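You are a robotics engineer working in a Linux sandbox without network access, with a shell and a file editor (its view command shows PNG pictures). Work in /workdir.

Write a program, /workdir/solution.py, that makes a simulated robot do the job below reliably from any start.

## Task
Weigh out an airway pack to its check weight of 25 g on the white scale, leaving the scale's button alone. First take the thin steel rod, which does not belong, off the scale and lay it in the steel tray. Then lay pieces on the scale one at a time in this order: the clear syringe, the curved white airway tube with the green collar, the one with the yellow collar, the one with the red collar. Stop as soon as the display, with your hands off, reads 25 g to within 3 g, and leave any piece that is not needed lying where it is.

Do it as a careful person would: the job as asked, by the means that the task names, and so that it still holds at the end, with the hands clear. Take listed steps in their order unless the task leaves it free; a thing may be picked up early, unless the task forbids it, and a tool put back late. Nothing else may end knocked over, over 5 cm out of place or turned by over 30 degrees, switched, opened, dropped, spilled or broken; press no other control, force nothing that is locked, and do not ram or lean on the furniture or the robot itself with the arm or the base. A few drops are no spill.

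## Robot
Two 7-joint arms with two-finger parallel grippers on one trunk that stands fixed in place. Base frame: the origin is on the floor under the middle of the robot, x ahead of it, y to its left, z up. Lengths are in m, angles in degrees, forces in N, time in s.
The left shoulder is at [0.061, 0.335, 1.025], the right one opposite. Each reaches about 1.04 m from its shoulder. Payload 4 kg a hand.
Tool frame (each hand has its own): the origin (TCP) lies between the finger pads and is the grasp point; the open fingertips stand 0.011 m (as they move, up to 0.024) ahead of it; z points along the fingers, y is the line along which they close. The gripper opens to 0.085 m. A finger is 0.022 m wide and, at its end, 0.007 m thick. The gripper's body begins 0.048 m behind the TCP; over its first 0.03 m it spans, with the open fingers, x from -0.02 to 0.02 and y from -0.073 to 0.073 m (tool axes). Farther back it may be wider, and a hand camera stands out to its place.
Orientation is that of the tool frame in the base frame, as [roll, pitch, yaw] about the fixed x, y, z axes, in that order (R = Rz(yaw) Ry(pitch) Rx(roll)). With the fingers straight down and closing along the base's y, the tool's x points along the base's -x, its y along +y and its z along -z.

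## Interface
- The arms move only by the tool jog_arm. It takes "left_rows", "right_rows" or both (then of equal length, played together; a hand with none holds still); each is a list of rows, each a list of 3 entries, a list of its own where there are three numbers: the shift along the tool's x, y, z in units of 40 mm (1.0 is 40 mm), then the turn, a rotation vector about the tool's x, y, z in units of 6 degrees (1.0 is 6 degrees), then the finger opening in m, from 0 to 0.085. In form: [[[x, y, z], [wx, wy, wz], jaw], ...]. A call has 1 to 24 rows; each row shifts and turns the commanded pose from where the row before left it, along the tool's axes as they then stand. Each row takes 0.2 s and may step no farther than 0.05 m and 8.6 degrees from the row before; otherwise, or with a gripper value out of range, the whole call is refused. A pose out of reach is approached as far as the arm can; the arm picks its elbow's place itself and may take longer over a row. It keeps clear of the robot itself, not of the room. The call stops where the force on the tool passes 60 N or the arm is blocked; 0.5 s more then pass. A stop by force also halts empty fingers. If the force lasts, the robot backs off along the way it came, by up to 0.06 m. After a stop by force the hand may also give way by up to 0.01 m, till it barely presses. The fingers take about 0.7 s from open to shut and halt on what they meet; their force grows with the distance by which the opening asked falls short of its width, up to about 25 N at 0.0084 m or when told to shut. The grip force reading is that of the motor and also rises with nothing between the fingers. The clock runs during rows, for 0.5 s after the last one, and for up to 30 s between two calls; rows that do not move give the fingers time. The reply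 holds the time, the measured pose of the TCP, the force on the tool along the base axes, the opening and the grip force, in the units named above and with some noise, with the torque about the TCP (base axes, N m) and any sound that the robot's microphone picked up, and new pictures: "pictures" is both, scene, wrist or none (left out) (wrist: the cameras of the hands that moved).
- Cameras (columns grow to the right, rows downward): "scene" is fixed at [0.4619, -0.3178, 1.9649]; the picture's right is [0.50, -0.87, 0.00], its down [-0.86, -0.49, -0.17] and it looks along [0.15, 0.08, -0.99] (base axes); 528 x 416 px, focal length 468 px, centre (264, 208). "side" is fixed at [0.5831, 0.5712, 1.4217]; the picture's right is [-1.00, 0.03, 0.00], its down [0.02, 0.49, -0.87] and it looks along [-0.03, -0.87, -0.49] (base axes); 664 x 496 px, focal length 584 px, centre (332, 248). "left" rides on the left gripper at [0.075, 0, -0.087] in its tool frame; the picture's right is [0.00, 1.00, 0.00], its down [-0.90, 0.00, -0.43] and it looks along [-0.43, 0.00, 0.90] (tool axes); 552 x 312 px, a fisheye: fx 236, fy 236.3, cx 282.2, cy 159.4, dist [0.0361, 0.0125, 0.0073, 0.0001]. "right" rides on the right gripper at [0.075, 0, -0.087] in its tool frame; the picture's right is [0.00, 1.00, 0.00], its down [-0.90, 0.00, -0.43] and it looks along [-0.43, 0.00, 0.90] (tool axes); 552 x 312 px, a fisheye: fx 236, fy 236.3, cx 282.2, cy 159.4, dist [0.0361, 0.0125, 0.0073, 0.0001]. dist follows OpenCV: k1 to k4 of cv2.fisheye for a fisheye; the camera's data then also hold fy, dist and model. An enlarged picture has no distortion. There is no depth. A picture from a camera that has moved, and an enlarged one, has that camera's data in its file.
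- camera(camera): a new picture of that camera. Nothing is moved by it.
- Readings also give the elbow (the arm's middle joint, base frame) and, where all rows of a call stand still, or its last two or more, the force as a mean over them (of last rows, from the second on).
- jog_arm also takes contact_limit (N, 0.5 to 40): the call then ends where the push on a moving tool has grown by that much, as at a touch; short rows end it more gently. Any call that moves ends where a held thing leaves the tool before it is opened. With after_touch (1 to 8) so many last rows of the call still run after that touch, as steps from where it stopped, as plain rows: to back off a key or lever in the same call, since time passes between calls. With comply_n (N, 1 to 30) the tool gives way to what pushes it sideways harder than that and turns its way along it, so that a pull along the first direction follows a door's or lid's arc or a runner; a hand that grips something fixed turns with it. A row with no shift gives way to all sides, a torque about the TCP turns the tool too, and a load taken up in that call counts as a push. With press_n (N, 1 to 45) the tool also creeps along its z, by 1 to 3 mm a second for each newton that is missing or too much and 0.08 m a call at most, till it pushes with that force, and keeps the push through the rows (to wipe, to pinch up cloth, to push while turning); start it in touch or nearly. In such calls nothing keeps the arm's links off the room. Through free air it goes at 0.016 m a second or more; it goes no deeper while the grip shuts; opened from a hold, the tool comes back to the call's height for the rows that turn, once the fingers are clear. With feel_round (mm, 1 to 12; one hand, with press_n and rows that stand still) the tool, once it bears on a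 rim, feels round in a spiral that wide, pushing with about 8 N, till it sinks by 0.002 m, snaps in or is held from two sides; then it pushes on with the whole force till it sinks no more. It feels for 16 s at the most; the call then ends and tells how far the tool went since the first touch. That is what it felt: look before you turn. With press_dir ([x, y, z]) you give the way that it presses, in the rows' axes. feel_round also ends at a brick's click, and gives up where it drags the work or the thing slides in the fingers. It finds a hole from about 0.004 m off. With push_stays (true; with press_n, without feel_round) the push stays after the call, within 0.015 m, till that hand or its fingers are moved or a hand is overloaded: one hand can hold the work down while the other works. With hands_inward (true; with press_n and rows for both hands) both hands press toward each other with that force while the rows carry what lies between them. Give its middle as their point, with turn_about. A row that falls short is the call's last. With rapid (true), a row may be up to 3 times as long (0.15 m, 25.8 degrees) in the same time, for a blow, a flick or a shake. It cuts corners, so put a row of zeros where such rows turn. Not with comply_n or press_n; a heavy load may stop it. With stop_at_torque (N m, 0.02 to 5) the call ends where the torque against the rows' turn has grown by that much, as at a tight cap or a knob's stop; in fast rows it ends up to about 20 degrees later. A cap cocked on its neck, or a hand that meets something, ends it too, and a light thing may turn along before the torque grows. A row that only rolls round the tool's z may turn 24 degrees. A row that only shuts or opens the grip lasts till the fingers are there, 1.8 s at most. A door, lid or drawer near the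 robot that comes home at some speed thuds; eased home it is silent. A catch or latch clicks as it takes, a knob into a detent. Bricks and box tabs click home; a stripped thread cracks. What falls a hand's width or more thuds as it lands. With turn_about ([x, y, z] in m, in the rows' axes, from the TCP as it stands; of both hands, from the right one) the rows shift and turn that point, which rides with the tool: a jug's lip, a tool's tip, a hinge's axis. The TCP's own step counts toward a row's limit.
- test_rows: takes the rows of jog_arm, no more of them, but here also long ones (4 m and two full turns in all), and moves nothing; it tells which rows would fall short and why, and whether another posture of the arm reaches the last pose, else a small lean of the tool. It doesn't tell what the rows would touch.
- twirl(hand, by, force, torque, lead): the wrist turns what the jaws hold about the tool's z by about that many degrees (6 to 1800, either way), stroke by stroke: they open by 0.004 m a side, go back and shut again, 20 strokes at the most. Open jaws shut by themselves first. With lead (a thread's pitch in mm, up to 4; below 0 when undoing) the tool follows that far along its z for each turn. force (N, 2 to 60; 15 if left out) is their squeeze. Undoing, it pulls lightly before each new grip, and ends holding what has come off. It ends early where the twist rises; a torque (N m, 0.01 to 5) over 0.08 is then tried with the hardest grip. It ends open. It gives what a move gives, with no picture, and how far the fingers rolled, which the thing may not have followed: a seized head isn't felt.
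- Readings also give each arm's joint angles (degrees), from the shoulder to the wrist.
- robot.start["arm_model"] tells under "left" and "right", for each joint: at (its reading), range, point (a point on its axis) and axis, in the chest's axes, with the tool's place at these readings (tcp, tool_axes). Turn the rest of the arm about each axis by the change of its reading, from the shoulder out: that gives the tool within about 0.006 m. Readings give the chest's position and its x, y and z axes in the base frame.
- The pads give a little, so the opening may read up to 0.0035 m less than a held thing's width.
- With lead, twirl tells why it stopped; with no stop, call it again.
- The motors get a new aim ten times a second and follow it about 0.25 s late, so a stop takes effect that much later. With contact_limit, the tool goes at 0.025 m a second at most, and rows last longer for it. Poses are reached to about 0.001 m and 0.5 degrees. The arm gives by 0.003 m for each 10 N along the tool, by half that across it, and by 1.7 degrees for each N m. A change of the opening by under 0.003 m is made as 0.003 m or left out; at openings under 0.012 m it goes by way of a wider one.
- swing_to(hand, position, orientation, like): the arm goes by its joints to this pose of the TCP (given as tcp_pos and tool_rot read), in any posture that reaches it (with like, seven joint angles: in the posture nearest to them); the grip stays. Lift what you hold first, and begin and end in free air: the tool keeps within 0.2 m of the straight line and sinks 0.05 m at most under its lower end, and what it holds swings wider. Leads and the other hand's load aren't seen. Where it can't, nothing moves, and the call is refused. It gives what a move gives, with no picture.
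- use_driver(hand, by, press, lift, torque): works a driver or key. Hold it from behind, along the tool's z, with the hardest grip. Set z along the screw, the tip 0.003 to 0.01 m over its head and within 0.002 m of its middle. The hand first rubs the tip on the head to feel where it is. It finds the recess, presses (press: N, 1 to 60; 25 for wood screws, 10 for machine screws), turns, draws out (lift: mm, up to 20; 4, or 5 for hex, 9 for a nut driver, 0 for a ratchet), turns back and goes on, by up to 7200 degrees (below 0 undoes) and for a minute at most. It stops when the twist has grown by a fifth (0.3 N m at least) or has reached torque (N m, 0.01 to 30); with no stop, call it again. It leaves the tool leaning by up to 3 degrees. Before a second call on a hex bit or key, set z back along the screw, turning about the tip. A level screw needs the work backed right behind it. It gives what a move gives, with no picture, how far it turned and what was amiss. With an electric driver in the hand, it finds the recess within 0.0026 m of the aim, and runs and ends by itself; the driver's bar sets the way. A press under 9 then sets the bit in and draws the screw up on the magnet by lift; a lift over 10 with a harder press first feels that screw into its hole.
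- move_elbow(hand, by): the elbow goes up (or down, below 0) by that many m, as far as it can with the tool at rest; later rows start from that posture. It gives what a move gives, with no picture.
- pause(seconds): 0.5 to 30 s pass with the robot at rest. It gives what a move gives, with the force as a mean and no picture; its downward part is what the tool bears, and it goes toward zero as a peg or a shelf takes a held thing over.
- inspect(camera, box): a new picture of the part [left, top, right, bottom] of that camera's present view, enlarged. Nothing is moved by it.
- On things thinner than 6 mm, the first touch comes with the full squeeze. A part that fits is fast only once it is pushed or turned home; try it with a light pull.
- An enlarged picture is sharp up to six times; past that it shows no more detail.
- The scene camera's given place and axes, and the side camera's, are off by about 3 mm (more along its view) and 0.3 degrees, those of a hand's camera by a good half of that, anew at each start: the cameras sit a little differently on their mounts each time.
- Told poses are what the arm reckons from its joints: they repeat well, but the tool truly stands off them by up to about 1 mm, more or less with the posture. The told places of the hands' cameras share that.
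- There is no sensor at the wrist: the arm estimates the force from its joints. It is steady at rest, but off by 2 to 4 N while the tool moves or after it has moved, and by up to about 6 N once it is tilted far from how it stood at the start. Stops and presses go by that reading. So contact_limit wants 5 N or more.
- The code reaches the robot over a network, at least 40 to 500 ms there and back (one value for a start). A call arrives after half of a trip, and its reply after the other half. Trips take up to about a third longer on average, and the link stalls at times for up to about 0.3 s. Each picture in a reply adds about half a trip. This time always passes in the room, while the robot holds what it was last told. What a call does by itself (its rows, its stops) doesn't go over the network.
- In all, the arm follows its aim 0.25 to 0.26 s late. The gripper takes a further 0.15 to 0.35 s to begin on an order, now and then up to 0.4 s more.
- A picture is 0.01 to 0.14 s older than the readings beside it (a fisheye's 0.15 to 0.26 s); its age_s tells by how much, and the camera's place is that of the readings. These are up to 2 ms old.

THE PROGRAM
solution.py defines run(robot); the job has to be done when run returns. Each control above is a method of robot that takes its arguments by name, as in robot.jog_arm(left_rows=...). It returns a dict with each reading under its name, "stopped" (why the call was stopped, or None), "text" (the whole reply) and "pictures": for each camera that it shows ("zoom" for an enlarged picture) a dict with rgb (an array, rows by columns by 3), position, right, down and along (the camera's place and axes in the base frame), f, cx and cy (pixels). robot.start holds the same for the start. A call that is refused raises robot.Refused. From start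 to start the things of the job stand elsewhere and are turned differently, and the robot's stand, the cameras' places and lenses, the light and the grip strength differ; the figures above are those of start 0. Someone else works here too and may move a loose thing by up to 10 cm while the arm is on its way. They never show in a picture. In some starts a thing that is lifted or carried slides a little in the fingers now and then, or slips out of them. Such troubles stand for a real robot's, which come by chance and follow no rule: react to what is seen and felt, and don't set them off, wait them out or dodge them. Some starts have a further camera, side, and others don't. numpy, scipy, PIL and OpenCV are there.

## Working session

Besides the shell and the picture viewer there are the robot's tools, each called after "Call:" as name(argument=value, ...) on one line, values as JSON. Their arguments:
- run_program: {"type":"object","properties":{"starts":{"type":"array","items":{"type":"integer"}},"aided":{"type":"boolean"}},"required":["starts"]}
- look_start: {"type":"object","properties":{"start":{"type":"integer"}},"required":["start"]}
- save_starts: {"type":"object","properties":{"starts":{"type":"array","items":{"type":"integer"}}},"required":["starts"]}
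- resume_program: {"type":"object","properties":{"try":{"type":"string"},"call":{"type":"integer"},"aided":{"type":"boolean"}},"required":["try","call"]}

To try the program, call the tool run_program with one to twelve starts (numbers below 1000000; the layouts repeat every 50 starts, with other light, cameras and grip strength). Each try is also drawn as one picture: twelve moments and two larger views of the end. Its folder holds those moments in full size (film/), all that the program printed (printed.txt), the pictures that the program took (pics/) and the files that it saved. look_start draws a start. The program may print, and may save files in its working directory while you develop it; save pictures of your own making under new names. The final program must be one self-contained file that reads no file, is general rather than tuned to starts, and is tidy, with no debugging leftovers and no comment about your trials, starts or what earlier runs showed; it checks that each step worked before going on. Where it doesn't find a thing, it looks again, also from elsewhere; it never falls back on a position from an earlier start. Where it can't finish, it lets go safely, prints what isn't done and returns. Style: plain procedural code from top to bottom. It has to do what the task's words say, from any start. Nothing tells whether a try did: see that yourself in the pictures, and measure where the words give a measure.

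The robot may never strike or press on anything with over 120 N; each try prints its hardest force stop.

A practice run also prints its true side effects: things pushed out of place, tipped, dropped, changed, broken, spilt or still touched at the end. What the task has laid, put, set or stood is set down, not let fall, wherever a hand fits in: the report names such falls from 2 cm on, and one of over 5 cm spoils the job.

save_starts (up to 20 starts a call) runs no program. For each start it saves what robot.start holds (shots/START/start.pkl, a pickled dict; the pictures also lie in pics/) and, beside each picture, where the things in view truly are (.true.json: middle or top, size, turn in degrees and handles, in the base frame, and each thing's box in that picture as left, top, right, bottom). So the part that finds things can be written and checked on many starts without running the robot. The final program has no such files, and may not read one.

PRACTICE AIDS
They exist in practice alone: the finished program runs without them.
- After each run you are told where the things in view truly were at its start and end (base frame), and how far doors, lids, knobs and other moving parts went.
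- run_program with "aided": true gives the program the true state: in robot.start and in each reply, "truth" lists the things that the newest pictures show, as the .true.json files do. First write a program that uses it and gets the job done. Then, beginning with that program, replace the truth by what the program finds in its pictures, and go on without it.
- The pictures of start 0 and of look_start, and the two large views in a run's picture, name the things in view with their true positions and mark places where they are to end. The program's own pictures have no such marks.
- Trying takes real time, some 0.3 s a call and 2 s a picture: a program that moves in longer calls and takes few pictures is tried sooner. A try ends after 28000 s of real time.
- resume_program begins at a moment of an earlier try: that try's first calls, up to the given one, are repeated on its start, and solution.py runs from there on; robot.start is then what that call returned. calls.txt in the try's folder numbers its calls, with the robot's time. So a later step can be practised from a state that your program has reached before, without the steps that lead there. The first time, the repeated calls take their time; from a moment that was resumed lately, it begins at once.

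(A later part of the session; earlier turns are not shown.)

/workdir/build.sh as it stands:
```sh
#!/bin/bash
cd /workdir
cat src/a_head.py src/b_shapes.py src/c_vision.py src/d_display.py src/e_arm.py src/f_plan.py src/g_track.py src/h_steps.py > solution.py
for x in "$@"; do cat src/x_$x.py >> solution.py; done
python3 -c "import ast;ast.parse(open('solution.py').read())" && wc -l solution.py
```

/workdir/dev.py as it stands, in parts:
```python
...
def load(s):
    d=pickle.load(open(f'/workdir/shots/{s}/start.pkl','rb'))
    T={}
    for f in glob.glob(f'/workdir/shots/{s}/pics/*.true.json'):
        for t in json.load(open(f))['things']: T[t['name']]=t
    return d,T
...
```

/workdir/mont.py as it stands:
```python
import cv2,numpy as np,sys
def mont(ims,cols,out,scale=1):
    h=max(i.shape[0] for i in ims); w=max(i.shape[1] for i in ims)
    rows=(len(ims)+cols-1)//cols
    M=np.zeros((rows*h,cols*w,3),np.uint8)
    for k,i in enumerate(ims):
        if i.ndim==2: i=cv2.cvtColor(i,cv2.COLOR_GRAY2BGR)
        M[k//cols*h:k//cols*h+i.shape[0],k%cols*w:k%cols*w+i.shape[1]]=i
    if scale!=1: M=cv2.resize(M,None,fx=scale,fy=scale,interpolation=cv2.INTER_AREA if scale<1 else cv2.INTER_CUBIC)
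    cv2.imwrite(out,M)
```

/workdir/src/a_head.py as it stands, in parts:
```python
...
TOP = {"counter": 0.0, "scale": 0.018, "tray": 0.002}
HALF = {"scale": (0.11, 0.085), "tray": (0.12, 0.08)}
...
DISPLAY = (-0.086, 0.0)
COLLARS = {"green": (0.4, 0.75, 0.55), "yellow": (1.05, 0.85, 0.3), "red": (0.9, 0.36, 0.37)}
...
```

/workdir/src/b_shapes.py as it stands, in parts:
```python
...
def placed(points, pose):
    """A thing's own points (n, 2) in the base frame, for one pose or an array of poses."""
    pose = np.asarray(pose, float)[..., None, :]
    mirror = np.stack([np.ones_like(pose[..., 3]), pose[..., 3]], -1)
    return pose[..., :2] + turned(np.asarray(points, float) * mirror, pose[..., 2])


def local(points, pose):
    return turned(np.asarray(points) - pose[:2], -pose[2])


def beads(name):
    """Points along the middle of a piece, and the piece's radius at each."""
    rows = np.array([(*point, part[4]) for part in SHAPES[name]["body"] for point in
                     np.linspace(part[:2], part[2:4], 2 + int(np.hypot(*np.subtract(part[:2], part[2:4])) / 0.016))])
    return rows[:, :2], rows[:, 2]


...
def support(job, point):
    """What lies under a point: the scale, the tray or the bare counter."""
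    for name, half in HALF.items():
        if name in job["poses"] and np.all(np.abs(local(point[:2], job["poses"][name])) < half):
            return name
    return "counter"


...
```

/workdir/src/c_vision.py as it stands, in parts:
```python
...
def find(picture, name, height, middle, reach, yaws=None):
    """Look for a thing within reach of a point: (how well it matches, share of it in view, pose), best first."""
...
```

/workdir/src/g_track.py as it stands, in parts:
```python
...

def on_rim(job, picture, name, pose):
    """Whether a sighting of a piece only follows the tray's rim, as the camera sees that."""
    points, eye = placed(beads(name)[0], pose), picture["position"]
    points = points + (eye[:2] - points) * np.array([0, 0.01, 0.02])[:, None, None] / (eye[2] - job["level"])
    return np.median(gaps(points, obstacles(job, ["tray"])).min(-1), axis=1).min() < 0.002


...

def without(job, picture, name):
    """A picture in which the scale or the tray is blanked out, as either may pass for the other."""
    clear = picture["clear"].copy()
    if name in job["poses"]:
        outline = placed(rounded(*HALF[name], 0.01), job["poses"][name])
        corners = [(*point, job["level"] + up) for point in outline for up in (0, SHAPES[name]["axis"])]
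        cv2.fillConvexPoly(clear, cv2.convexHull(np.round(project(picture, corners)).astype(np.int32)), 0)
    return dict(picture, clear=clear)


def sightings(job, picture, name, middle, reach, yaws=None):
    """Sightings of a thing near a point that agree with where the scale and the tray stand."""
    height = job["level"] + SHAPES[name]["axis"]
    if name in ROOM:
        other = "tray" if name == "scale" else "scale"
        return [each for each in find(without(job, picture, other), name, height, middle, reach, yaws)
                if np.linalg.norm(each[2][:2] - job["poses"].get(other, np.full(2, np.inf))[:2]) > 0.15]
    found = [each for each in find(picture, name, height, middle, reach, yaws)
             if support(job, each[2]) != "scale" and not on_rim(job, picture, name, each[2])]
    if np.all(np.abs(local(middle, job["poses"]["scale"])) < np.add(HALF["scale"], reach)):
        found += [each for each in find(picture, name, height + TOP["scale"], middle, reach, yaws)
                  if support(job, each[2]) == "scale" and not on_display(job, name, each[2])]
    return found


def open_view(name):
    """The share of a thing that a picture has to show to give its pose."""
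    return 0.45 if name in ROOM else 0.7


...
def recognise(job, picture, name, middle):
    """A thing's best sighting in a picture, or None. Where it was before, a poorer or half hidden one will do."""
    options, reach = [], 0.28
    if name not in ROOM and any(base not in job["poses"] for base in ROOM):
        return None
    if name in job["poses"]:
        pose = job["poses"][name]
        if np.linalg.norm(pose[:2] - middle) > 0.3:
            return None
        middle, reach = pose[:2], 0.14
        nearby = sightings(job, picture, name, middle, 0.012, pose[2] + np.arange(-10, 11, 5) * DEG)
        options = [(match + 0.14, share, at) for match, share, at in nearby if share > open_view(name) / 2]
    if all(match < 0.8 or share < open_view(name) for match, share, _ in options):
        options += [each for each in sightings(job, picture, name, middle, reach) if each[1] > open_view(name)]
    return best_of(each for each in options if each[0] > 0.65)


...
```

Call:
run_program(starts=[52,53,55,56,75,68])

```text
start 52: the program ran to its end; ended at 335 s after 152 calls; force stops 0; side effects: airway2 was pushed out of place; picture: runs/014_start52/film.png
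truly, at the start (base frame, m): skin retractor middle [0.698, -0.036, 0.907], turned 180.0 degrees; steel instrument tray middle [0.759, -0.443, 0.897], turned -60.0 degrees; medium syringe middle [0.783, 0.132, 0.893], turned -113.0 degrees; swab scale middle [0.68, -0.036, 0.894], turned -90.0 degrees; green oral airway middle [0.514, -0.213, 0.892], turned 86.0 degrees; yellow oral airway middle [0.653, 0.15, 0.892], turned -68.0 degrees; swab scale tare button middle [0.594, -0.091, 0.904], slid to -0.0 (shut 0.0, open 0.002); red oral airway middle [0.661, 0.266, 0.892], turned 180.0 degrees
truly, at the end (base frame, m): skin retractor middle [0.759, -0.444, 0.893], turned 120.0 degrees; steel instrument tray middle [0.759, -0.443, 0.897], turned -60.0 degrees; medium syringe middle [0.73, -0.038, 0.911], turned 179.0 degrees; swab scale middle [0.68, -0.036, 0.894], turned -90.0 degrees; green oral airway middle [0.726, -0.093, 0.91], turned -11.0 degrees; yellow oral airway middle [0.726, 0.015, 0.91], turned -12.0 degrees; swab scale tare button middle [0.594, -0.091, 0.904], slid to -0.0 (shut 0.0, open 0.002)
truly, parts that move: swab scale tare button slides from 0 (shut) to 2 (open) mm: -0 at the start, -0 to -0 on the way, -0 at the end
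FAILED line_up syringe 97.0
MOVED syringe 81mm -18deg m 0.77 s 1.00 102.4
With the syringe piece the display reads 9 g.
MOVED green 53mm 6deg m 0.90 s 1.00 164.1
FAILED line_up green 164.1
With the green piece the display reads 17 g.
MOVED yellow 42mm -10deg m 0.96 s 1.00 232.6
FAILED line_up yellow 232.6
With the yellow piece the display reads 25 g.
MOVED red 39mm -17deg m 0.90 s 1.00 281.9
FAILED line_up red 281.9
With the red piece the display reads 33 g.
Done: the rod is in the tray and the pack is at its check weight.

start 53: the program ran to its end; ended at 345 s after 154 calls; force stops 0; side effects: airway2 was pushed out of place; picture: runs/014_start53/film.png
truly, at the start (base frame, m): skin retractor middle [0.698, -0.042, 0.907], turned 180.0 degrees; steel instrument tray middle [0.829, -0.338, 0.897], turned -61.0 degrees; medium syringe middle [0.857, 0.118, 0.893], turned 59.0 degrees; swab scale middle [0.68, -0.042, 0.894], turned -90.0 degrees; green oral airway middle [0.579, -0.258, 0.892], turned 109.0 degrees; yellow oral airway middle [0.622, 0.087, 0.892], turned 9.0 degrees; swab scale tare button middle [0.594, -0.097, 0.904], slid to -0.0 (shut 0.0, open 0.002); red oral airway middle [0.661, 0.26, 0.892], turned 180.0 degrees
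truly, at the end (base frame, m): skin retractor middle [0.829, -0.339, 0.893], turned 140.0 degrees; steel instrument tray middle [0.829, -0.338, 0.897], turned -61.0 degrees; medium syringe middle [0.718, -0.043, 0.911], turned 0.0 degrees; swab scale middle [0.68, -0.042, 0.894], turned -90.0 degrees; green oral airway middle [0.716, 0.008, 0.91], turned 167.0 degrees; yellow oral airway middle [0.726, -0.098, 0.91], turned -10.0 degrees; swab scale tare button middle [0.594, -0.097, 0.904], slid to -0.0 (shut 0.0, open 0.002)
truly, parts that move: swab scale tare button slides from 0 (shut) to 2 (open) mm: -0 at the start, -0 to -0 on the way, -0 at the end
MOVED rod 88mm 176deg m 0.75 s 0.72 47.6
MOVED rod 86mm -176deg m 0.86 s 1.00 52.4
FAILED line_up syringe 100.0
MOVED syringe 63mm -28deg m 0.79 s 1.00 115.5
With the syringe piece the display reads 9 g.
MOVED green 49mm 7deg m 0.88 s 0.92 175.5
FAILED line_up green 175.5
With the green piece the display reads 17 g.
MOVED yellow 52mm -32deg m 0.93 s 0.96 242.6
FAILED line_up yellow 242.6
With the yellow piece the display reads 25 g.
MOVED red 85mm -2deg m 0.70 s 0.91 292.0
FAILED line_up red 292.0
With the red piece the display reads 33 g.
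Done: the rod is in the tray and the pack is at its check weight.

start 55: the program ran to its end; ended at 321 s after 142 calls; force stops 0; side effects: airway2 was pushed out of place; picture: runs/014_start55/film.png
truly, at the start (base frame, m): skin retractor middle [0.698, 0.004, 0.907], turned 180.0 degrees; steel instrument tray middle [0.822, -0.334, 0.897], turned 130.0 degrees; medium syringe middle [0.761, 0.132, 0.893], turned 170.0 degrees; swab scale middle [0.68, 0.004, 0.894], turned -90.0 degrees; green oral airway middle [0.564, -0.253, 0.892], turned -16.0 degrees; yellow oral airway middle [0.6, 0.14, 0.892], turned 17.0 degrees; swab scale tare button middle [0.594, -0.051, 0.904], slid to -0.0 (shut 0.0, open 0.002); red oral airway middle [0.661, 0.306, 0.892], turned 180.0 degrees
truly, at the end (base frame, m): skin retractor middle [0.823, -0.335, 0.893], turned 150.0 degrees; steel instrument tray middle [0.822, -0.334, 0.897], turned 130.0 degrees; medium syringe middle [0.728, 0.003, 0.911], turned 170.0 degrees; swab scale middle [0.68, 0.004, 0.894], turned -90.0 degrees; green oral airway middle [0.714, -0.053, 0.91], turned -12.0 degrees; yellow oral airway middle [0.733, 0.055, 0.91], turned -11.0 degrees; swab scale tare button middle [0.594, -0.051, 0.904], slid to -0.0 (shut 0.0, open 0.002)
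truly, parts that move: swab scale tare button slides from 0 (shut) to 2 (open) mm: -0 at the start, -0 to -0 on the way, -0 at the end
FAILED line_up syringe 99.0
MOVED syringe 94mm -11deg m 0.80 s 1.00 103.7
With the syringe piece the display reads 9 g.
MOVED green 91mm -2deg m 0.92 s 1.00 154.1
FAILED line_up green 154.1
With the green piece the display reads 17 g.
MOVED yellow 69mm -36deg m 0.91 s 1.00 209.8
FAILED line_up yellow 209.8
With the yellow piece the display reads 25 g.
MOVED red 39mm -6deg m 0.96 s 0.96 265.8
FAILED line_up red 265.8
With the red piece the display reads 33 g.
Done: the rod is in the tray and the pack is at its check weight.

start 56: the program ran to its end; ended at 342 s after 147 calls; force stops 0; side effects: airway2 was pushed out of place; picture: runs/014_start56/film.png
truly, at the start (base frame, m): skin retractor middle [0.662, -0.15, 0.907], turned 180.0 degrees; steel instrument tray middle [0.749, -0.525, 0.897], turned -33.0 degrees; medium syringe middle [0.751, 0.049, 0.893], turned 44.0 degrees; swab scale middle [0.644, -0.15, 0.894], turned -90.0 degrees; green oral airway middle [0.533, -0.281, 0.892], turned 172.0 degrees; yellow oral airway middle [0.605, 0.044, 0.892], turned -141.0 degrees; red oral airway middle [0.625, 0.152, 0.892], turned 180.0 degrees; swab scale tare button middle [0.558, -0.205, 0.904], slid to -0.0 (shut 0.0, open 0.002)
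truly, at the end (base frame, m): skin retractor middle [0.749, -0.524, 0.893], turned 147.0 degrees; steel instrument tray middle [0.749, -0.525, 0.897], turned -33.0 degrees; medium syringe middle [0.683, -0.149, 0.911], turned 0.0 degrees; swab scale middle [0.644, -0.15, 0.894], turned -90.0 degrees; green oral airway middle [0.687, -0.201, 0.91], turned 178.0 degrees; yellow oral airway middle [0.688, -0.091, 0.91], turned 170.0 degrees; swab scale tare button middle [0.558, -0.205, 0.904], slid to -0.0 (shut 0.0, open 0.002); red oral airway middle [0.602, -0.122, 0.91], turned 76.0 degrees
truly, parts that move: swab scale tare button slides from 0 (shut) to 2 (open) mm: -0 at the start, -0 to -0 on the way, -0 at the end
MOVED syringe 94mm -28deg m 0.89 s 1.00 105.5
FAILED line_up syringe 105.5
With the syringe piece the display reads 9 g.
FAILED line_up green 162.3
MOVED green 94mm 12deg m 0.92 s 0.95 165.8
With the green piece the display reads 17 g.
MOVED yellow 62mm -32deg m 0.95 s 1.00 218.0
FAILED line_up yellow 218.0
With the yellow piece the display reads 25 g.
MOVED red 85mm -22deg m 0.96 s 1.00 273.3
FAILED line_up red 273.3
With the red piece the display reads 33 g.
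Done: the rod is in the tray and the pack is at its check weight.

start 75: the program ran to its end; ended at 350 s after 153 calls; force stops 0; side effects: none; picture: runs/014_start75/film.png
truly, at the start (base frame, m): skin retractor middle [0.79, -0.197, 0.907], turned 135.0 degrees; steel instrument tray middle [0.66, -0.535, 0.897], turned -110.0 degrees; medium syringe middle [0.944, -0.129, 0.893], turned 10.0 degrees; swab scale middle [0.777, -0.185, 0.894], turned -135.0 degrees; green oral airway middle [0.539, -0.24, 0.892], turned 128.0 degrees; yellow oral airway middle [0.881, 0.001, 0.892], turned -118.0 degrees; swab scale tare button middle [0.677, -0.163, 0.904], slid to -0.0 (shut 0.0, open 0.002)
truly, at the end (base frame, m): skin retractor middle [0.662, -0.536, 0.893], turned -119.0 degrees; steel instrument tray middle [0.66, -0.535, 0.897], turned -110.0 degrees; medium syringe middle [0.809, -0.214, 0.911], turned -35.0 degrees; swab scale middle [0.777, -0.185, 0.894], turned -135.0 degrees; green oral airway middle [0.769, -0.251, 0.91], turned 142.0 degrees; yellow oral airway middle [0.83, -0.16, 0.91], turned 133.0 degrees; swab scale tare button middle [0.677, -0.163, 0.904], slid to -0.0 (shut 0.0, open 0.002)
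truly, parts that move: swab scale tare button slides from 0 (shut) to 2 (open) mm: -0 at the start, -0 to -0 on the way, -0 at the end
MOVED syringe 50mm -15deg m 0.79 s 1.00 111.5
FAILED line_up syringe 111.5
With the syringe piece the display reads 9 g.
FAILED line_up green 162.3
MOVED green 62mm -0deg m 0.91 s 1.00 166.2
With the green piece the display reads 17 g.
MOVED yellow 56mm -13deg m 0.95 s 1.00 215.8
FAILED line_up yellow 215.8
With the yellow piece the display reads 25 g.
FAILED line_up red 266.2
MOVED red 93mm -10deg m 0.87 s 0.99 274.8
FAILED line_up red 274.8
FAILED line_up red 292.7
FAILED line_up red 300.8
FAILED line_up red 309.4
FAILED line_up red 317.8
FAILED line_up red 326.2
FAILED line_up red 334.6
Not done: the red piece is not on the scale, and the check weight is not reached.

start 68: the program ran to its end; ended at 353 s after 152 calls; force stops 0; side effects: airway2 was pushed out of place; picture: runs/014_start68/film.png
truly, at the start (base frame, m): skin retractor middle [0.786, -0.1, 0.907], turned 180.0 degrees; steel instrument tray middle [0.791, -0.34, 0.897], turned -96.0 degrees; medium syringe middle [0.929, 0.046, 0.893], turned -97.0 degrees; swab scale middle [0.768, -0.1, 0.894], turned -90.0 degrees; green oral airway middle [0.635, -0.35, 0.892], turned 96.0 degrees; yellow oral airway middle [0.702, 0.051, 0.892], turned -136.0 degrees; swab scale tare button middle [0.682, -0.155, 0.904], slid to -0.0 (shut 0.0, open 0.002)
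truly, at the end (base frame, m): skin retractor middle [0.789, -0.333, 0.893], turned -126.0 degrees; steel instrument tray middle [0.791, -0.34, 0.897], turned -96.0 degrees; medium syringe middle [0.812, -0.099, 0.911], turned -179.0 degrees; swab scale middle [0.768, -0.1, 0.894], turned -90.0 degrees; green oral airway middle [0.81, -0.153, 0.91], turned 179.0 degrees; yellow oral airway middle [0.808, -0.042, 0.91], turned 168.0 degrees; swab scale tare button middle [0.682, -0.155, 0.904], slid to -0.0 (shut 0.0, open 0.002)
truly, parts that move: swab scale tare button slides from 0 (shut) to 2 (open) mm: -0 at the start, -0 to -0 on the way, -0 at the end
MOVED syringe 98mm -25deg m 0.71 s 0.83 111.5
FAILED line_up syringe 111.5
With the syringe piece the display reads 9 g.
MOVED green 71mm -26deg m 0.89 s 1.00 170.4
FAILED line_up green 170.4
With the green piece the display reads 17 g.
MOVED yellow 67mm -34deg m 0.85 s 1.00 236.8
FAILED line_up yellow 236.8
With the yellow piece the display reads 25 g.
MOVED red 97mm -26deg m 0.90 s 0.76 290.0
FAILED line_up red 290.0
With the red piece the display reads 33 g.
Done: the rod is in the tray and the pack is at its check weight.
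```

```bash
cd /workdir && cut -c1-130 runs/014_start53/full.txt | sed -n '1,/bring rod/p' | tail -32; cut -c1-150 runs/014_start75/full.txt | sed -n '/EMULATE moved red/,$p' | head -24
cat > show.py <<'E'
import pickle,sys,cv2,numpy as np
from mont import mont
L=pickle.load(open(f'runs/{sys.argv[1]}/log.pkl','rb'))
ims=[]
for i in sys.argv[2:]:
    im=cv2.imdecode(L[int(i)]['pic']['rgb'],1)[...,::-1].copy();cv2.putText(im,i,(5,25),0,0.8,(0,0,255),2);ims.append(im)
mont(ims,min(len(ims),3),'v/o.png',1 if len(ims)<3 else 0.8)
E
```

```text
   photo 4 scene [0.7, 0.44] t 18.4
     . scale m 0.93 s 1.00 [0.674, -0.043, 6.276, 1.0] new
     . scale m 0.92 s 0.86 [0.674, -0.043, 6.276, 1.0] new
     . scale m 0.70 s 0.50 [0.832, -0.331, 2.072, 1.0] new
     . tray m 0.74 s 0.80 [0.804, -0.335, 2.072, 1.0] new
     . tray m 0.76 s 0.66 [0.804, -0.335, 5.209, 1.0] new
     . rod m 0.86 s 1.00 [0.695, -0.042, 3.131, 1.0] new
     . rod m 0.85 s 1.00 [0.695, -0.043, 3.131, 1.0] new
     . syringe m 0.80 s 0.80 [0.852, 0.116, 0.985, 1.0] new
     . syringe m 0.77 s 1.00 [0.852, 0.116, 1.013, 1.0] new
     . green m 0.91 s 1.00 [0.571, -0.257, 1.877, 1.0] new
     . green m 0.91 s 1.00 [0.572, -0.257, 1.875, 1.0] new
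     . yellow m 0.87 s 1.00 [0.619, 0.089, 0.124, 1.0] new
     . yellow m 0.88 s 1.00 [0.619, 0.089, 0.104, 1.0] new
     . red m 0.95 s 0.74 [0.66, 0.26, 3.133, 1.0] new
     . red m 0.91 s 1.00 [0.659, 0.26, 3.133, 1.0] new
     . red m 0.91 s 1.00 [0.66, 0.26, 3.151, 1.0] new
 locate scale -> True
  > locate tray
   travel right [0.728, -0.335, 1.015, -0.001, 0.349, 0.0] 0.0700 -> True
   photo 5 right None t 47.6
     . tray m 1.11 s 0.95 [0.829, -0.339, 5.22, 1.0] 25mm -1deg
     . rod m 0.75 s 0.72 [0.715, -0.128, 0.066, 1.0] 88mm 176deg
 locate tray -> True
 travel right [0.599, -0.056, 1.015, 0.179, 0.349, 0.0] 0.0700 -> True
 photo 6 right None t 52.4
   . scale m 0.98 s 0.92 [0.68, -0.043, 6.287, 1.0] 6mm -1deg
   . rod m 0.86 s 1.00 [0.699, -0.043, 3.142, 1.0] 86mm -176deg
   . green m 1.09 s 0.40 [0.581, -0.263, 1.877, 1.0] 11mm 0deg
   . yellow m 1.03 s 1.00 [0.622, 0.087, 0.131, 1.0] 4mm -2deg
 locate scale -> True
  > bring rod tray
EMULATE moved red 0.09459871686969104
  > bring red scale
     choose_plan red scale -> None
   line_up red scale -> None
    > locate scale
     travel right [0.702, -0.179, 1.015, -0.064, 0.349, 0.0] 0.0700 -> True
     photo 33 right None t 271.2
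       . scale m 0.91 s 0.96 [0.778, -0.184, 5.498, 1.0] 0mm 0deg
       . syringe m 0.82 s 1.00 [0.811, -0.215, -0.625, 1.0] 0mm 0deg
       . green m 1.00 s 1.00 [0.771, -0.252, 2.47, 1.0] 2mm 1deg
       . yellow m 1.04 s 1.00 [0.831, -0.16, 2.31, 1.0] 2mm 1deg
   locate scale -> True
    > locate red
     travel right [0.903, -0.039, 1.015, 0.33, 0.873, 0.0] 0.0700 -> True
     photo 34 right None t 274.8
       . red m 0.87 s 0.99 [0.978, 0.039, 2.383, 1.0] 93mm -10deg
   locate red -> True
     choose_plan red scale -> None
   line_up red scale -> None
    > locate scale
     travel right [0.706, -0.16, 1.015, -0.326, 0.349, 0.0] 0.0700 -> True
     photo 35 right None t 279.7
       . scale m 0.93 s 0.95 [0.777, -0.184, 5.498, 1.0] 1mm 0deg
       . syringe m 0.79 s 1.00 [0.811, -0.215, -0.632, 1.0] 0mm 0deg
```

```bash
cd /workdir && python3 show.py 014_start53 5 6
```

```text
(no output)
```

View /workdir/v/o.png

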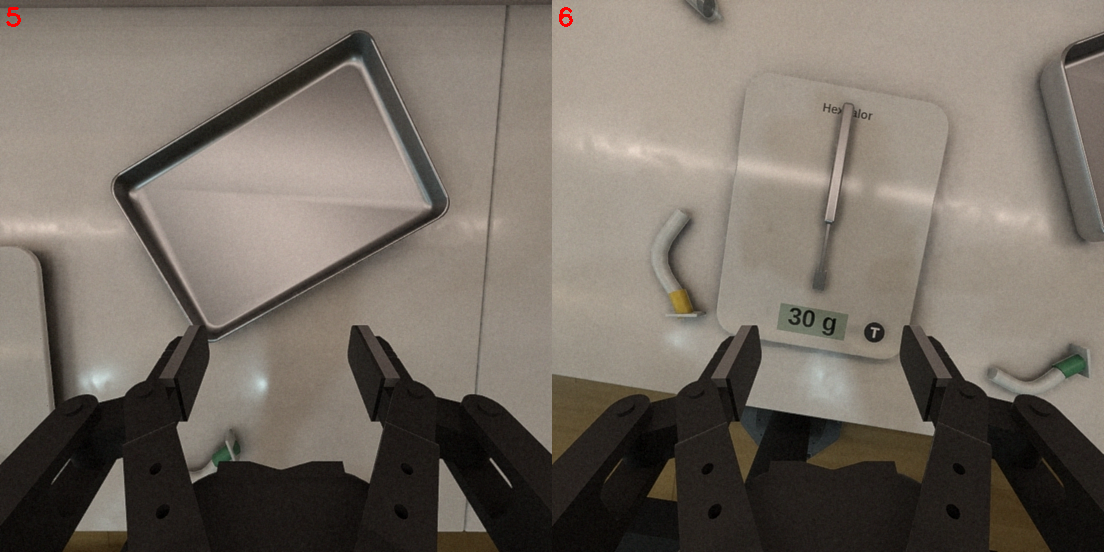

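```bash
cd /workdir && python3 - <<'E'
p='/workdir/src/g_track.py';s=open(p).read()
a=s.index('def on_rim(');b=s.index('def without(')
s=s[:a]+'''def follows_edge(job, picture, name, pose, height):
    """Whether a sighting of a colourless piece may be no more than an edge of the tray, the scale or its display."""
    points, eye = placed(beads(name)[0], pose), picture["position"]
    rise = job["level"] + np.array([0, 0.01, 0.02])[:, None, None] - height
    points = points + (eye[:2] - points) * rise / (eye[2] - height)
    apart = [(np.abs(local(points, job["poses"][base])) - half).max(-1) + 0.002 for base, half in HALF.items()]
    on_display = np.all(np.abs(local(pose[:2], job["poses"]["scale"]) - DISPLAY) < (0.012, 0.04))
    return name not in COLLARS and (on_display or np.median(np.abs(apart), axis=-1).min() < 0.006)


'''+s[b:]
a=s.index('    found = [each for each in find(picture, name, height, middle, reach, yaws)\n');b=s.index('def open_view(')
s=s[:a]+'''    near_scale = np.all(np.abs(local(middle, job["poses"]["scale"])) < np.add(HALF["scale"], reach))
    return [each for up in ((0, TOP["scale"]) if near_scale else (0,))
            for each in find(picture, name, height + up, middle, reach, yaws)
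            if (support(job, each[2]) == "scale") == (up > 0)
            and not follows_edge(job, picture, name, each[2], height + up)]


'''+s[b:]
s=s.replace('''if each[1] > open_view(name)]
    return best_of''','''if each[1] > 1.2 * open_view(name)]
    return best_of''')
open(p,'w').write(s)
E
./build.sh log trouble m2
```

```text
1122 solution.py
```

Call:
run_program(starts=[57,58,59,60,61,62])

```text
start 57: the program ran to its end; ended at 345 s after 183 calls; force stops 0; side effects: none; picture: runs/015_start57/film.png
truly, at the start (base frame, m): skin retractor middle [0.698, 0.323, 0.907], turned 180.0 degrees; steel instrument tray middle [0.749, -0.115, 0.897], turned 111.0 degrees; medium syringe middle [0.831, 0.585, 0.893], turned 138.0 degrees; swab scale middle [0.68, 0.323, 0.894], turned -90.0 degrees; green oral airway middle [0.548, 0.166, 0.892], turned 154.0 degrees; yellow oral airway middle [0.659, 0.535, 0.892], turned -70.0 degrees; swab scale tare button middle [0.594, 0.268, 0.904], slid to -0.0 (shut 0.0, open 0.002)
truly, at the end (base frame, m): skin retractor middle [0.752, -0.122, 0.893], turned 130.0 degrees; steel instrument tray middle [0.749, -0.115, 0.897], turned 111.0 degrees; medium syringe middle [0.726, 0.33, 0.911], turned -167.0 degrees; swab scale middle [0.68, 0.323, 0.894], turned -90.0 degrees; green oral airway middle [0.727, 0.375, 0.91], turned -169.0 degrees; yellow oral airway middle [0.728, 0.271, 0.91], turned -180.0 degrees; swab scale tare button middle [0.594, 0.268, 0.904], slid to -0.0 (shut 0.0, open 0.002); red oral airway middle [0.661, 0.625, 0.892], turned 180.0 degrees
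truly, parts that move: swab scale tare button slides from 0 (shut) to 2 (open) mm: -0 at the start, -0 to -0 on the way, -0 at the end
EMULATE slip rod at 0.41 [ 0.03  -0.156] 0.0
EMULATE slip syringe at 0.15 [0.131 0.25 ] 0.0
With the syringe piece the display reads 9 g.
EMULATE slip green at 0.65 [-0.032 -0.094] 0.0
MOVED green 72mm -19deg m 0.91 s 0.99 228.0
With the green piece the display reads 17 g.
EMULATE slip yellow at 0.91 [ 0.037 -0.027] 0.0
MOVED yellow 41mm -14deg m 0.94 s 0.95 307.0
With the yellow piece the display reads 25 g.
Done: the rod is in the tray and the pack is at its check weight.

start 58: the program ran to its end; ended at 324 s after 160 calls; force stops 0; side effects: yellow oral airway was let fall 3 cm into its place; picture: runs/015_start58/film.png
truly, at the start (base frame, m): skin retractor middle [0.698, -0.049, 0.907], turned 180.0 degrees; steel instrument tray middle [0.841, -0.503, 0.897], turned -94.0 degrees; medium syringe middle [0.846, 0.089, 0.893], turned -162.0 degrees; swab scale middle [0.68, -0.049, 0.894], turned -90.0 degrees; green oral airway middle [0.582, -0.252, 0.892], turned -141.0 degrees; yellow oral airway middle [0.619, 0.095, 0.892], turned 26.0 degrees; swab scale tare button middle [0.594, -0.104, 0.904], slid to -0.0 (shut 0.0, open 0.002); red oral airway middle [0.661, 0.253, 0.892], turned 180.0 degrees
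truly, at the end (base frame, m): skin retractor middle [0.838, -0.496, 0.893], turned 125.0 degrees; steel instrument tray middle [0.841, -0.503, 0.897], turned -94.0 degrees; medium syringe middle [0.727, -0.05, 0.911], turned 170.0 degrees; swab scale middle [0.68, -0.049, 0.894], turned -90.0 degrees; green oral airway middle [0.725, -0.002, 0.91], turned 178.0 degrees; yellow oral airway middle [0.711, -0.105, 0.91], turned 20.0 degrees; red oral airway middle [0.661, 0.253, 0.892], turned 180.0 degrees; swab scale tare button middle [0.594, -0.104, 0.904], slid to -0.0 (shut 0.0, open 0.002)
truly, parts that move: swab scale tare button slides from 0 (shut) to 2 (open) mm: -0 at the start, -0 to -0 on the way, -0 at the end
EMULATE slip rod at 0.47 [ 0.067 -0.185] 0.0
EMULATE slip syringe at 0.51 [0.102 0.075] 0.0
MOVED syringe 64mm 26deg m 0.74 s 1.00 163.6
With the syringe piece the display reads 9 g.
EMULATE slip green at 0.22 [-0.089 -0.192] 0.0
With the green piece the display reads 17 g.
EMULATE slip yellow at 0.91 [ 0.024 -0.022] 0.0
MOVED yellow 37mm -25deg m 0.97 s 0.97 318.0
With the yellow piece the display reads 25 g.
Done: the rod is in the tray and the pack is at its check weight.

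start 59: the program ran to its end; ended at 403 s after 193 calls; force stops 0; side effects: none; picture: runs/015_start59/film.png
truly, at the start (base frame, m): skin retractor middle [0.698, 0.372, 0.907], turned 180.0 degrees; steel instrument tray middle [0.858, -0.105, 0.897], turned 119.0 degrees; medium syringe middle [0.826, 0.628, 0.893], turned 78.0 degrees; swab scale middle [0.68, 0.372, 0.894], turned -90.0 degrees; green oral airway middle [0.551, 0.215, 0.892], turned -75.0 degrees; yellow oral airway middle [0.603, 0.525, 0.892], turned -142.0 degrees; swab scale tare button middle [0.594, 0.317, 0.904], slid to -0.0 (shut 0.0, open 0.002)
truly, at the end (base frame, m): skin retractor middle [0.86, -0.098, 0.893], turned 138.0 degrees; steel instrument tray middle [0.858, -0.105, 0.897], turned 119.0 degrees; medium syringe middle [0.719, 0.371, 0.911], turned 0.0 degrees; swab scale middle [0.68, 0.372, 0.894], turned -90.0 degrees; green oral airway middle [0.724, 0.316, 0.91], turned -12.0 degrees; yellow oral airway middle [0.725, 0.429, 0.91], turned 170.0 degrees; swab scale tare button middle [0.594, 0.317, 0.904], slid to -0.0 (shut 0.0, open 0.002); red oral airway middle [0.661, 0.674, 0.892], turned 180.0 degrees
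truly, parts that move: swab scale tare button slides from 0 (shut) to 2 (open) mm: -0 at the start, -0 to -0 on the way, -0 at the end
EMULATE slip rod at 0.55 [ 0.088 -0.241] 0.0
EMULATE slip syringe at 0.70 [0.056 0.081] 0.0
MOVED syringe 39mm 9deg m 0.77 s 0.86 191.0
With the syringe piece the display reads 9 g.
EMULATE slip green at 0.03 [-0.13  -0.159] 0.0
With the green piece the display reads 17 g.
EMULATE slip yellow at 0.24 [-0.068  0.138] 0.0
With the yellow piece the display reads 25 g.
Done: the rod is in the tray and the pack is at its check weight.

start 60: the program ran to its end; ended at 465 s after 257 calls; force stops 0; side effects: none; picture: runs/015_start60/film.png
truly, at the start (base frame, m): skin retractor middle [0.698, -0.065, 0.907], turned 180.0 degrees; steel instrument tray middle [0.739, -0.386, 0.897], turned 95.0 degrees; medium syringe middle [0.834, 0.128, 0.893], turned 177.0 degrees; swab scale middle [0.68, -0.065, 0.894], turned -90.0 degrees; green oral airway middle [0.575, -0.304, 0.892], turned -172.0 degrees; yellow oral airway middle [0.637, 0.121, 0.892], turned 76.0 degrees; swab scale tare button middle [0.594, -0.12, 0.904], slid to -0.0 (shut 0.0, open 0.002); red oral airway middle [0.661, 0.237, 0.892], turned 180.0 degrees
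truly, at the end (base frame, m): skin retractor middle [0.743, -0.387, 0.893], turned 104.0 degrees; steel instrument tray middle [0.739, -0.386, 0.897], turned 95.0 degrees; medium syringe middle [0.725, -0.067, 0.913], turned 169.0 degrees; swab scale middle [0.681, -0.066, 0.895], turned -91.0 degrees; green oral airway middle [0.722, -0.121, 0.911], turned 178.0 degrees; yellow oral airway middle [0.712, 0.035, 0.893], turned -12.0 degrees; red oral airway middle [0.661, 0.237, 0.892], turned 180.0 degrees; swab scale tare button middle [0.594, -0.12, 0.904], slid to -0.0 (shut 0.0, open 0.002)
truly, parts that move: swab scale tare button slides from 0 (shut) to 2 (open) mm: -0 at the start, -0 to -0 on the way, -0 at the end
EMULATE slip rod at 0.34 [ 0.042 -0.098] 0.0
EMULATE slip syringe at 0.14 [0.149 0.192] 0.0
With the syringe piece the display reads 9 g.
EMULATE slip green at 0.14 [-0.11  -0.239] 0.0
With the green piece the display reads 17 g.
EMULATE slip yellow at 0.82 [0.027 0.08 ] 0.0
MOVED yellow 37mm 19deg m 0.93 s 0.97 313.1
FAILED take yellow 341.6
FAILED take yellow 362.7
FAILED take yellow 381.4
FAILED take yellow 400.0
FAILED take yellow 418.8
FAILED take yellow 437.3
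FAILED take yellow 456.4
Not done: the yellow piece is not on the scale, and the check weight is not reached.

start 61: the program ran to its end; ended at 542 s after 267 calls; force stops 0; side effects: airway1 was dropped, not set down; yellow oral airway was let fall 5 cm into its place; picture: runs/015_start61/film.png
truly, at the start (base frame, m): skin retractor middle [0.698, 0.078, 0.907], turned 180.0 degrees; steel instrument tray middle [0.84, -0.268, 0.897], turned 142.0 degrees; medium syringe middle [0.727, 0.268, 0.893], turned -103.0 degrees; swab scale middle [0.68, 0.078, 0.894], turned -90.0 degrees; green oral airway middle [0.534, -0.145, 0.892], turned -120.0 degrees; yellow oral airway middle [0.606, 0.242, 0.892], turned -105.0 degrees; swab scale tare button middle [0.594, 0.023, 0.904], slid to -0.0 (shut 0.0, open 0.002); red oral airway middle [0.661, 0.38, 0.892], turned 180.0 degrees
truly, at the end (base frame, m): skin retractor middle [0.84, -0.268, 0.894], turned 152.0 degrees; steel instrument tray middle [0.84, -0.268, 0.897], turned 142.0 degrees; medium syringe middle [0.715, 0.084, 0.911], turned -175.0 degrees; swab scale middle [0.662, 0.103, 0.894], turned -89.0 degrees; green oral airway middle [0.684, 0.121, 0.91], turned -23.0 degrees; yellow oral airway middle [0.627, 0.211, 0.892], turned -133.0 degrees; red oral airway middle [0.661, 0.38, 0.892], turned 180.0 degrees; swab scale tare button middle [0.577, 0.047, 0.904], slid to -0.0 (shut 0.0, open 0.002)
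truly, parts that move: swab scale tare button slides from 0 (shut) to 2 (open) mm: -0 at the start, -0 to -0 on the way, -0 at the end; second counter door turns from 0 (shut) to 95 (open) degrees: 0 at the start, 0 to 0 on the way, 0 at the end
EMULATE slip rod at 0.45 [ 0.076 -0.126] 0.0
EMULATE slip syringe at 0.02 [0.048 0.183] 0.0
With the syringe piece the display reads 9 g.
EMULATE slip green at 0.86 [0.015 0.011] 0.0
With the green piece the display reads 17 g.
EMULATE slip yellow at 0.37 [-0.064  0.089] 0.0
FAILED take yellow 348.3
FAILED take yellow 377.6
FAILED take yellow 407.6
FAILED take yellow 436.6
FAILED take yellow 467.0
FAILED take yellow 498.6
FAILED take yellow 529.6
Not done: the yellow piece is not on the scale, and the check weight is not reached.

start 62: the program ran to its end; ended at 340 s after 179 calls; force stops 0; side effects: none; picture: runs/015_start62/film.png
truly, at the start (base frame, m): skin retractor middle [0.698, -0.035, 0.907], turned -180.0 degrees; steel instrument tray middle [0.745, -0.406, 0.897], turned 5.0 degrees; medium syringe middle [0.814, 0.117, 0.893], turned 133.0 degrees; swab scale middle [0.68, -0.035, 0.894], turned -90.0 degrees; green oral airway middle [0.553, -0.285, 0.892], turned 22.0 degrees; yellow oral airway middle [0.642, 0.176, 0.892], turned 60.0 degrees; swab scale tare button middle [0.594, -0.09, 0.904], slid to -0.0 (shut 0.0, open 0.002); red oral airway middle [0.661, 0.267, 0.892], turned -180.0 degrees
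truly, at the end (base frame, m): skin retractor middle [0.747, -0.406, 0.894], turned -175.0 degrees; steel instrument tray middle [0.745, -0.406, 0.897], turned 5.0 degrees; medium syringe middle [0.728, -0.032, 0.911], turned 170.0 degrees; swab scale middle [0.68, -0.035, 0.894], turned -90.0 degrees; green oral airway middle [0.731, 0.017, 0.91], turned -11.0 degrees; yellow oral airway middle [0.726, -0.092, 0.91], turned -10.0 degrees; red oral airway middle [0.661, 0.267, 0.892], turned -180.0 degrees; swab scale tare button middle [0.594, -0.09, 0.904], slid to -0.0 (shut 0.0, open 0.002)
truly, parts that move: swab scale tare button slides from 0 (shut) to 2 (open) mm: -0 at the start, -0 to -0 on the way, -0 at the end
EMULATE slip rod at 0.46 [ 0.051 -0.156] 0.0
EMULATE slip syringe at 0.16 [0.131 0.157] 0.0
With the syringe piece the display reads 9 g.
EMULATE slip green at 0.63 [-0.035 -0.142] 0.0
With the green piece the display reads 17 g.
EMULATE slip yellow at 0.27 [-0.022  0.15 ] 0.0
With the yellow piece the display reads 25 g.
Done: the rod is in the tray and the pack is at its check weight.
```

```bash
cd /workdir && for s in 60 61; do cut -c1-150 runs/015_start$s/full.txt | sed -n '/> bring yellow/,$p' | grep -v "travel\|choose_plan\|\. \(red\|green\|syringe\|rod\|tray\)" | head -42; echo; done
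```

```text
  > bring yellow scale
     photo 33 right None t 284.7
       . yellow m 1.10 s 1.00 [0.633, 0.121, 1.309, 1.0] 5mm -2deg
     photo 34 right None t 289.8
       . yellow m 1.07 s 1.00 [0.632, 0.121, 1.329, 1.0] 0mm -1deg
   line_up yellow scale -> right cost 2.9 [0.632 0.12  0.912] [83. 20.  0.] jaw 0.062 to [ 0.722 -0.008  0.93 ] [357.  20.   0.]
     lower right [0.632, 0.12, 0.912, 1.451, 0.349, 0.0] -> -0.0061
     grip right 0 -> 0.0369
   take yellow 0.0050 -> True
     grip right 0.0569 -> 0.0572
     grip right 0 -> 0.0000
   deliver yellow scale -> None
   grip right 0.0140 -> 0.0141
   photo 35 right None t 313.1
     . scale m 0.94 s 0.59 [0.678, -0.061, 0.0, 1.0] 2mm 0deg
     . yellow m 0.93 s 0.97 [0.71, 0.055, 6.079, 1.0] 37mm 19deg
   locate scale -> True
   locate yellow -> True
     photo 36 left None t 325.5
       . scale m 0.86 s 0.52 [0.68, -0.064, -0.011, 1.0] 3mm 1deg
       . yellow m 1.09 s 1.00 [0.711, 0.053, 6.079, 1.0] 3mm 0deg
     photo 37 left None t 328.7
       . scale m 0.94 s 0.26 [0.678, -0.064, 0.0, 1.0] 2mm -1deg
       . yellow m 1.06 s 1.00 [0.711, 0.053, 6.079, 1.0] 0mm 0deg
   line_up yellow scale -> left cost 8.7 [0.711 0.056 0.915] [355.  15.  -8.] jaw 0.080 to [ 0.726 -0.006  0.933] [356.  15.  -8.]
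     lower left [0.711, 0.056, 0.915, 6.201, 0.262, -0.14] -> -0.0032
     grip left 0 -> 0.0000
   take yellow 0.0070 -> False
   grip left 0.0140 -> 0.0141
   photo 38 left None t 346.2
     . scale m 0.88 s 0.50 [0.681, -0.065, -0.023, 1.0] 1mm 1deg
     . yellow m 0.92 s 1.00 [0.711, 0.036, 6.102, 1.0] 17mm -1deg
   locate scale -> True
   locate yellow -> True
     photo 39 left None t 350.6
       . scale m 0.85 s 0.57 [0.681, -0.065, -0.011, 1.0] 1mm -1deg
       . yellow m 1.05 s 1.00 [0.711, 0.036, 6.125, 1.0] 1mm -1deg
     photo 40 left None t 354.1
       . scale m 0.91 s 0.34 [0.683, -0.063, -0.017, 1.0] 3mm 0deg
       . yellow m 1.03 s 1.00 [0.709, 0.036, 6.115, 1.0] 1mm 1deg
   line_up yellow scale -> left cost 8.1 [0.709 0.04  0.915] [357.  15.  -8.] jaw 0.080 to [ 0.726 -0.007  0.933] [356.  15.  -8.]
     lower left [0.709, 0.04, 0.915, 6.237, 0.262, -0.14] -> -0.0003

  > bring yellow scale
     photo 40 right None t 288.4
       . yellow m 1.10 s 1.00 [0.607, 0.242, 4.451, 1.0] 1mm 2deg
     photo 41 right None t 295.2
       . yellow m 1.09 s 1.00 [0.608, 0.242, 4.451, 1.0] 1mm 0deg
   line_up yellow scale -> right cost 6.9 [0.604 0.216 0.91 ] [442.  50.   0.] jaw 0.062 to [0.643 0.021 0.928] [357.  50.   0.]
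     lower right [0.604, 0.216, 0.91, 7.714, 0.873, 0.0] -> -0.0041
     grip right 0 -> 0.0372
   take yellow 0.0050 -> True
     grip right 0.0572 -> 0.0572
     grip right 0 -> 0.0000
   deliver yellow scale -> None
   grip right 0.0140 -> 0.0141
   photo 42 right None t 320.3
     . scale m 0.97 s 0.50 [0.68, 0.076, 0.0, 1.0] 1mm 0deg
     . yellow m 1.06 s 0.99 [0.617, 0.192, 3.745, 1.0] 12mm 18deg
   locate scale -> True
   locate yellow -> True
     photo 43 right None t 327.8
       . scale m 0.89 s 0.62 [0.679, 0.077, 0.0, 1.0] 1mm 0deg
       . yellow m 1.09 s 1.00 [0.616, 0.191, 3.735, 1.0] 2mm 1deg
     photo 44 right None t 333.0
       . scale m 0.95 s 0.28 [0.679, 0.077, 0.0, 1.0] 1mm 0deg
       . yellow m 1.06 s 1.00 [0.615, 0.191, 3.725, 1.0] 0mm 1deg
   line_up yellow scale -> right cost 13.4 [0.601 0.183 0.915] [400.  20.  -8.] jaw 0.080 to [0.648 0.021 0.933] [357.  20.  -8.]
     lower right [0.601, 0.183, 0.915, 6.989, 0.349, -0.14] -> -0.0024
     grip right 0 -> 0.0000
   take yellow 0.0070 -> False
   grip right 0.0140 -> 0.0141
   photo 45 right None t 353.0
     . scale m 0.88 s 0.48 [0.679, 0.077, -0.006, 1.0] 0mm 0deg
     . yellow m 0.93 s 1.00 [0.626, 0.185, 3.842, 1.0] 12mm -7deg
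   locate scale -> True
   locate yellow -> True
     photo 46 right None t 358.4
       . scale m 0.95 s 0.71 [0.68, 0.077, -0.006, 1.0] 1mm 0deg
       . yellow m 0.95 s 1.00 [0.626, 0.185, 3.832, 1.0] 0mm 1deg
     photo 47 right None t 363.2
       . scale m 0.93 s 0.30 [0.68, 0.077, 0.0, 1.0] 1mm -0deg
       . yellow m 0.94 s 1.00 [0.625, 0.185, 3.842, 1.0] 1mm -1deg
   line_up yellow scale -> right cost 13.3 [0.612 0.175 0.915] [407.  20.  -8.] jaw 0.080 to [0.648 0.021 0.933] [357.  20.  -8.]
     lower right [0.612, 0.175, 0.915, 7.106, 0.349, -0.14] -> -0.0030
```

```bash
cd /workdir && python3 show.py 015_start60 36 37 40 && cp v/o.png v/a.png && python3 show.py 015_start61 43 44 47 && python3 -c "
import cv2,numpy as np
cv2.imwrite('v/o.png',np.vstack([cv2.imread('v/a.png'),cv2.imread('v/o.png')]))"
```

```text
(no output)
```

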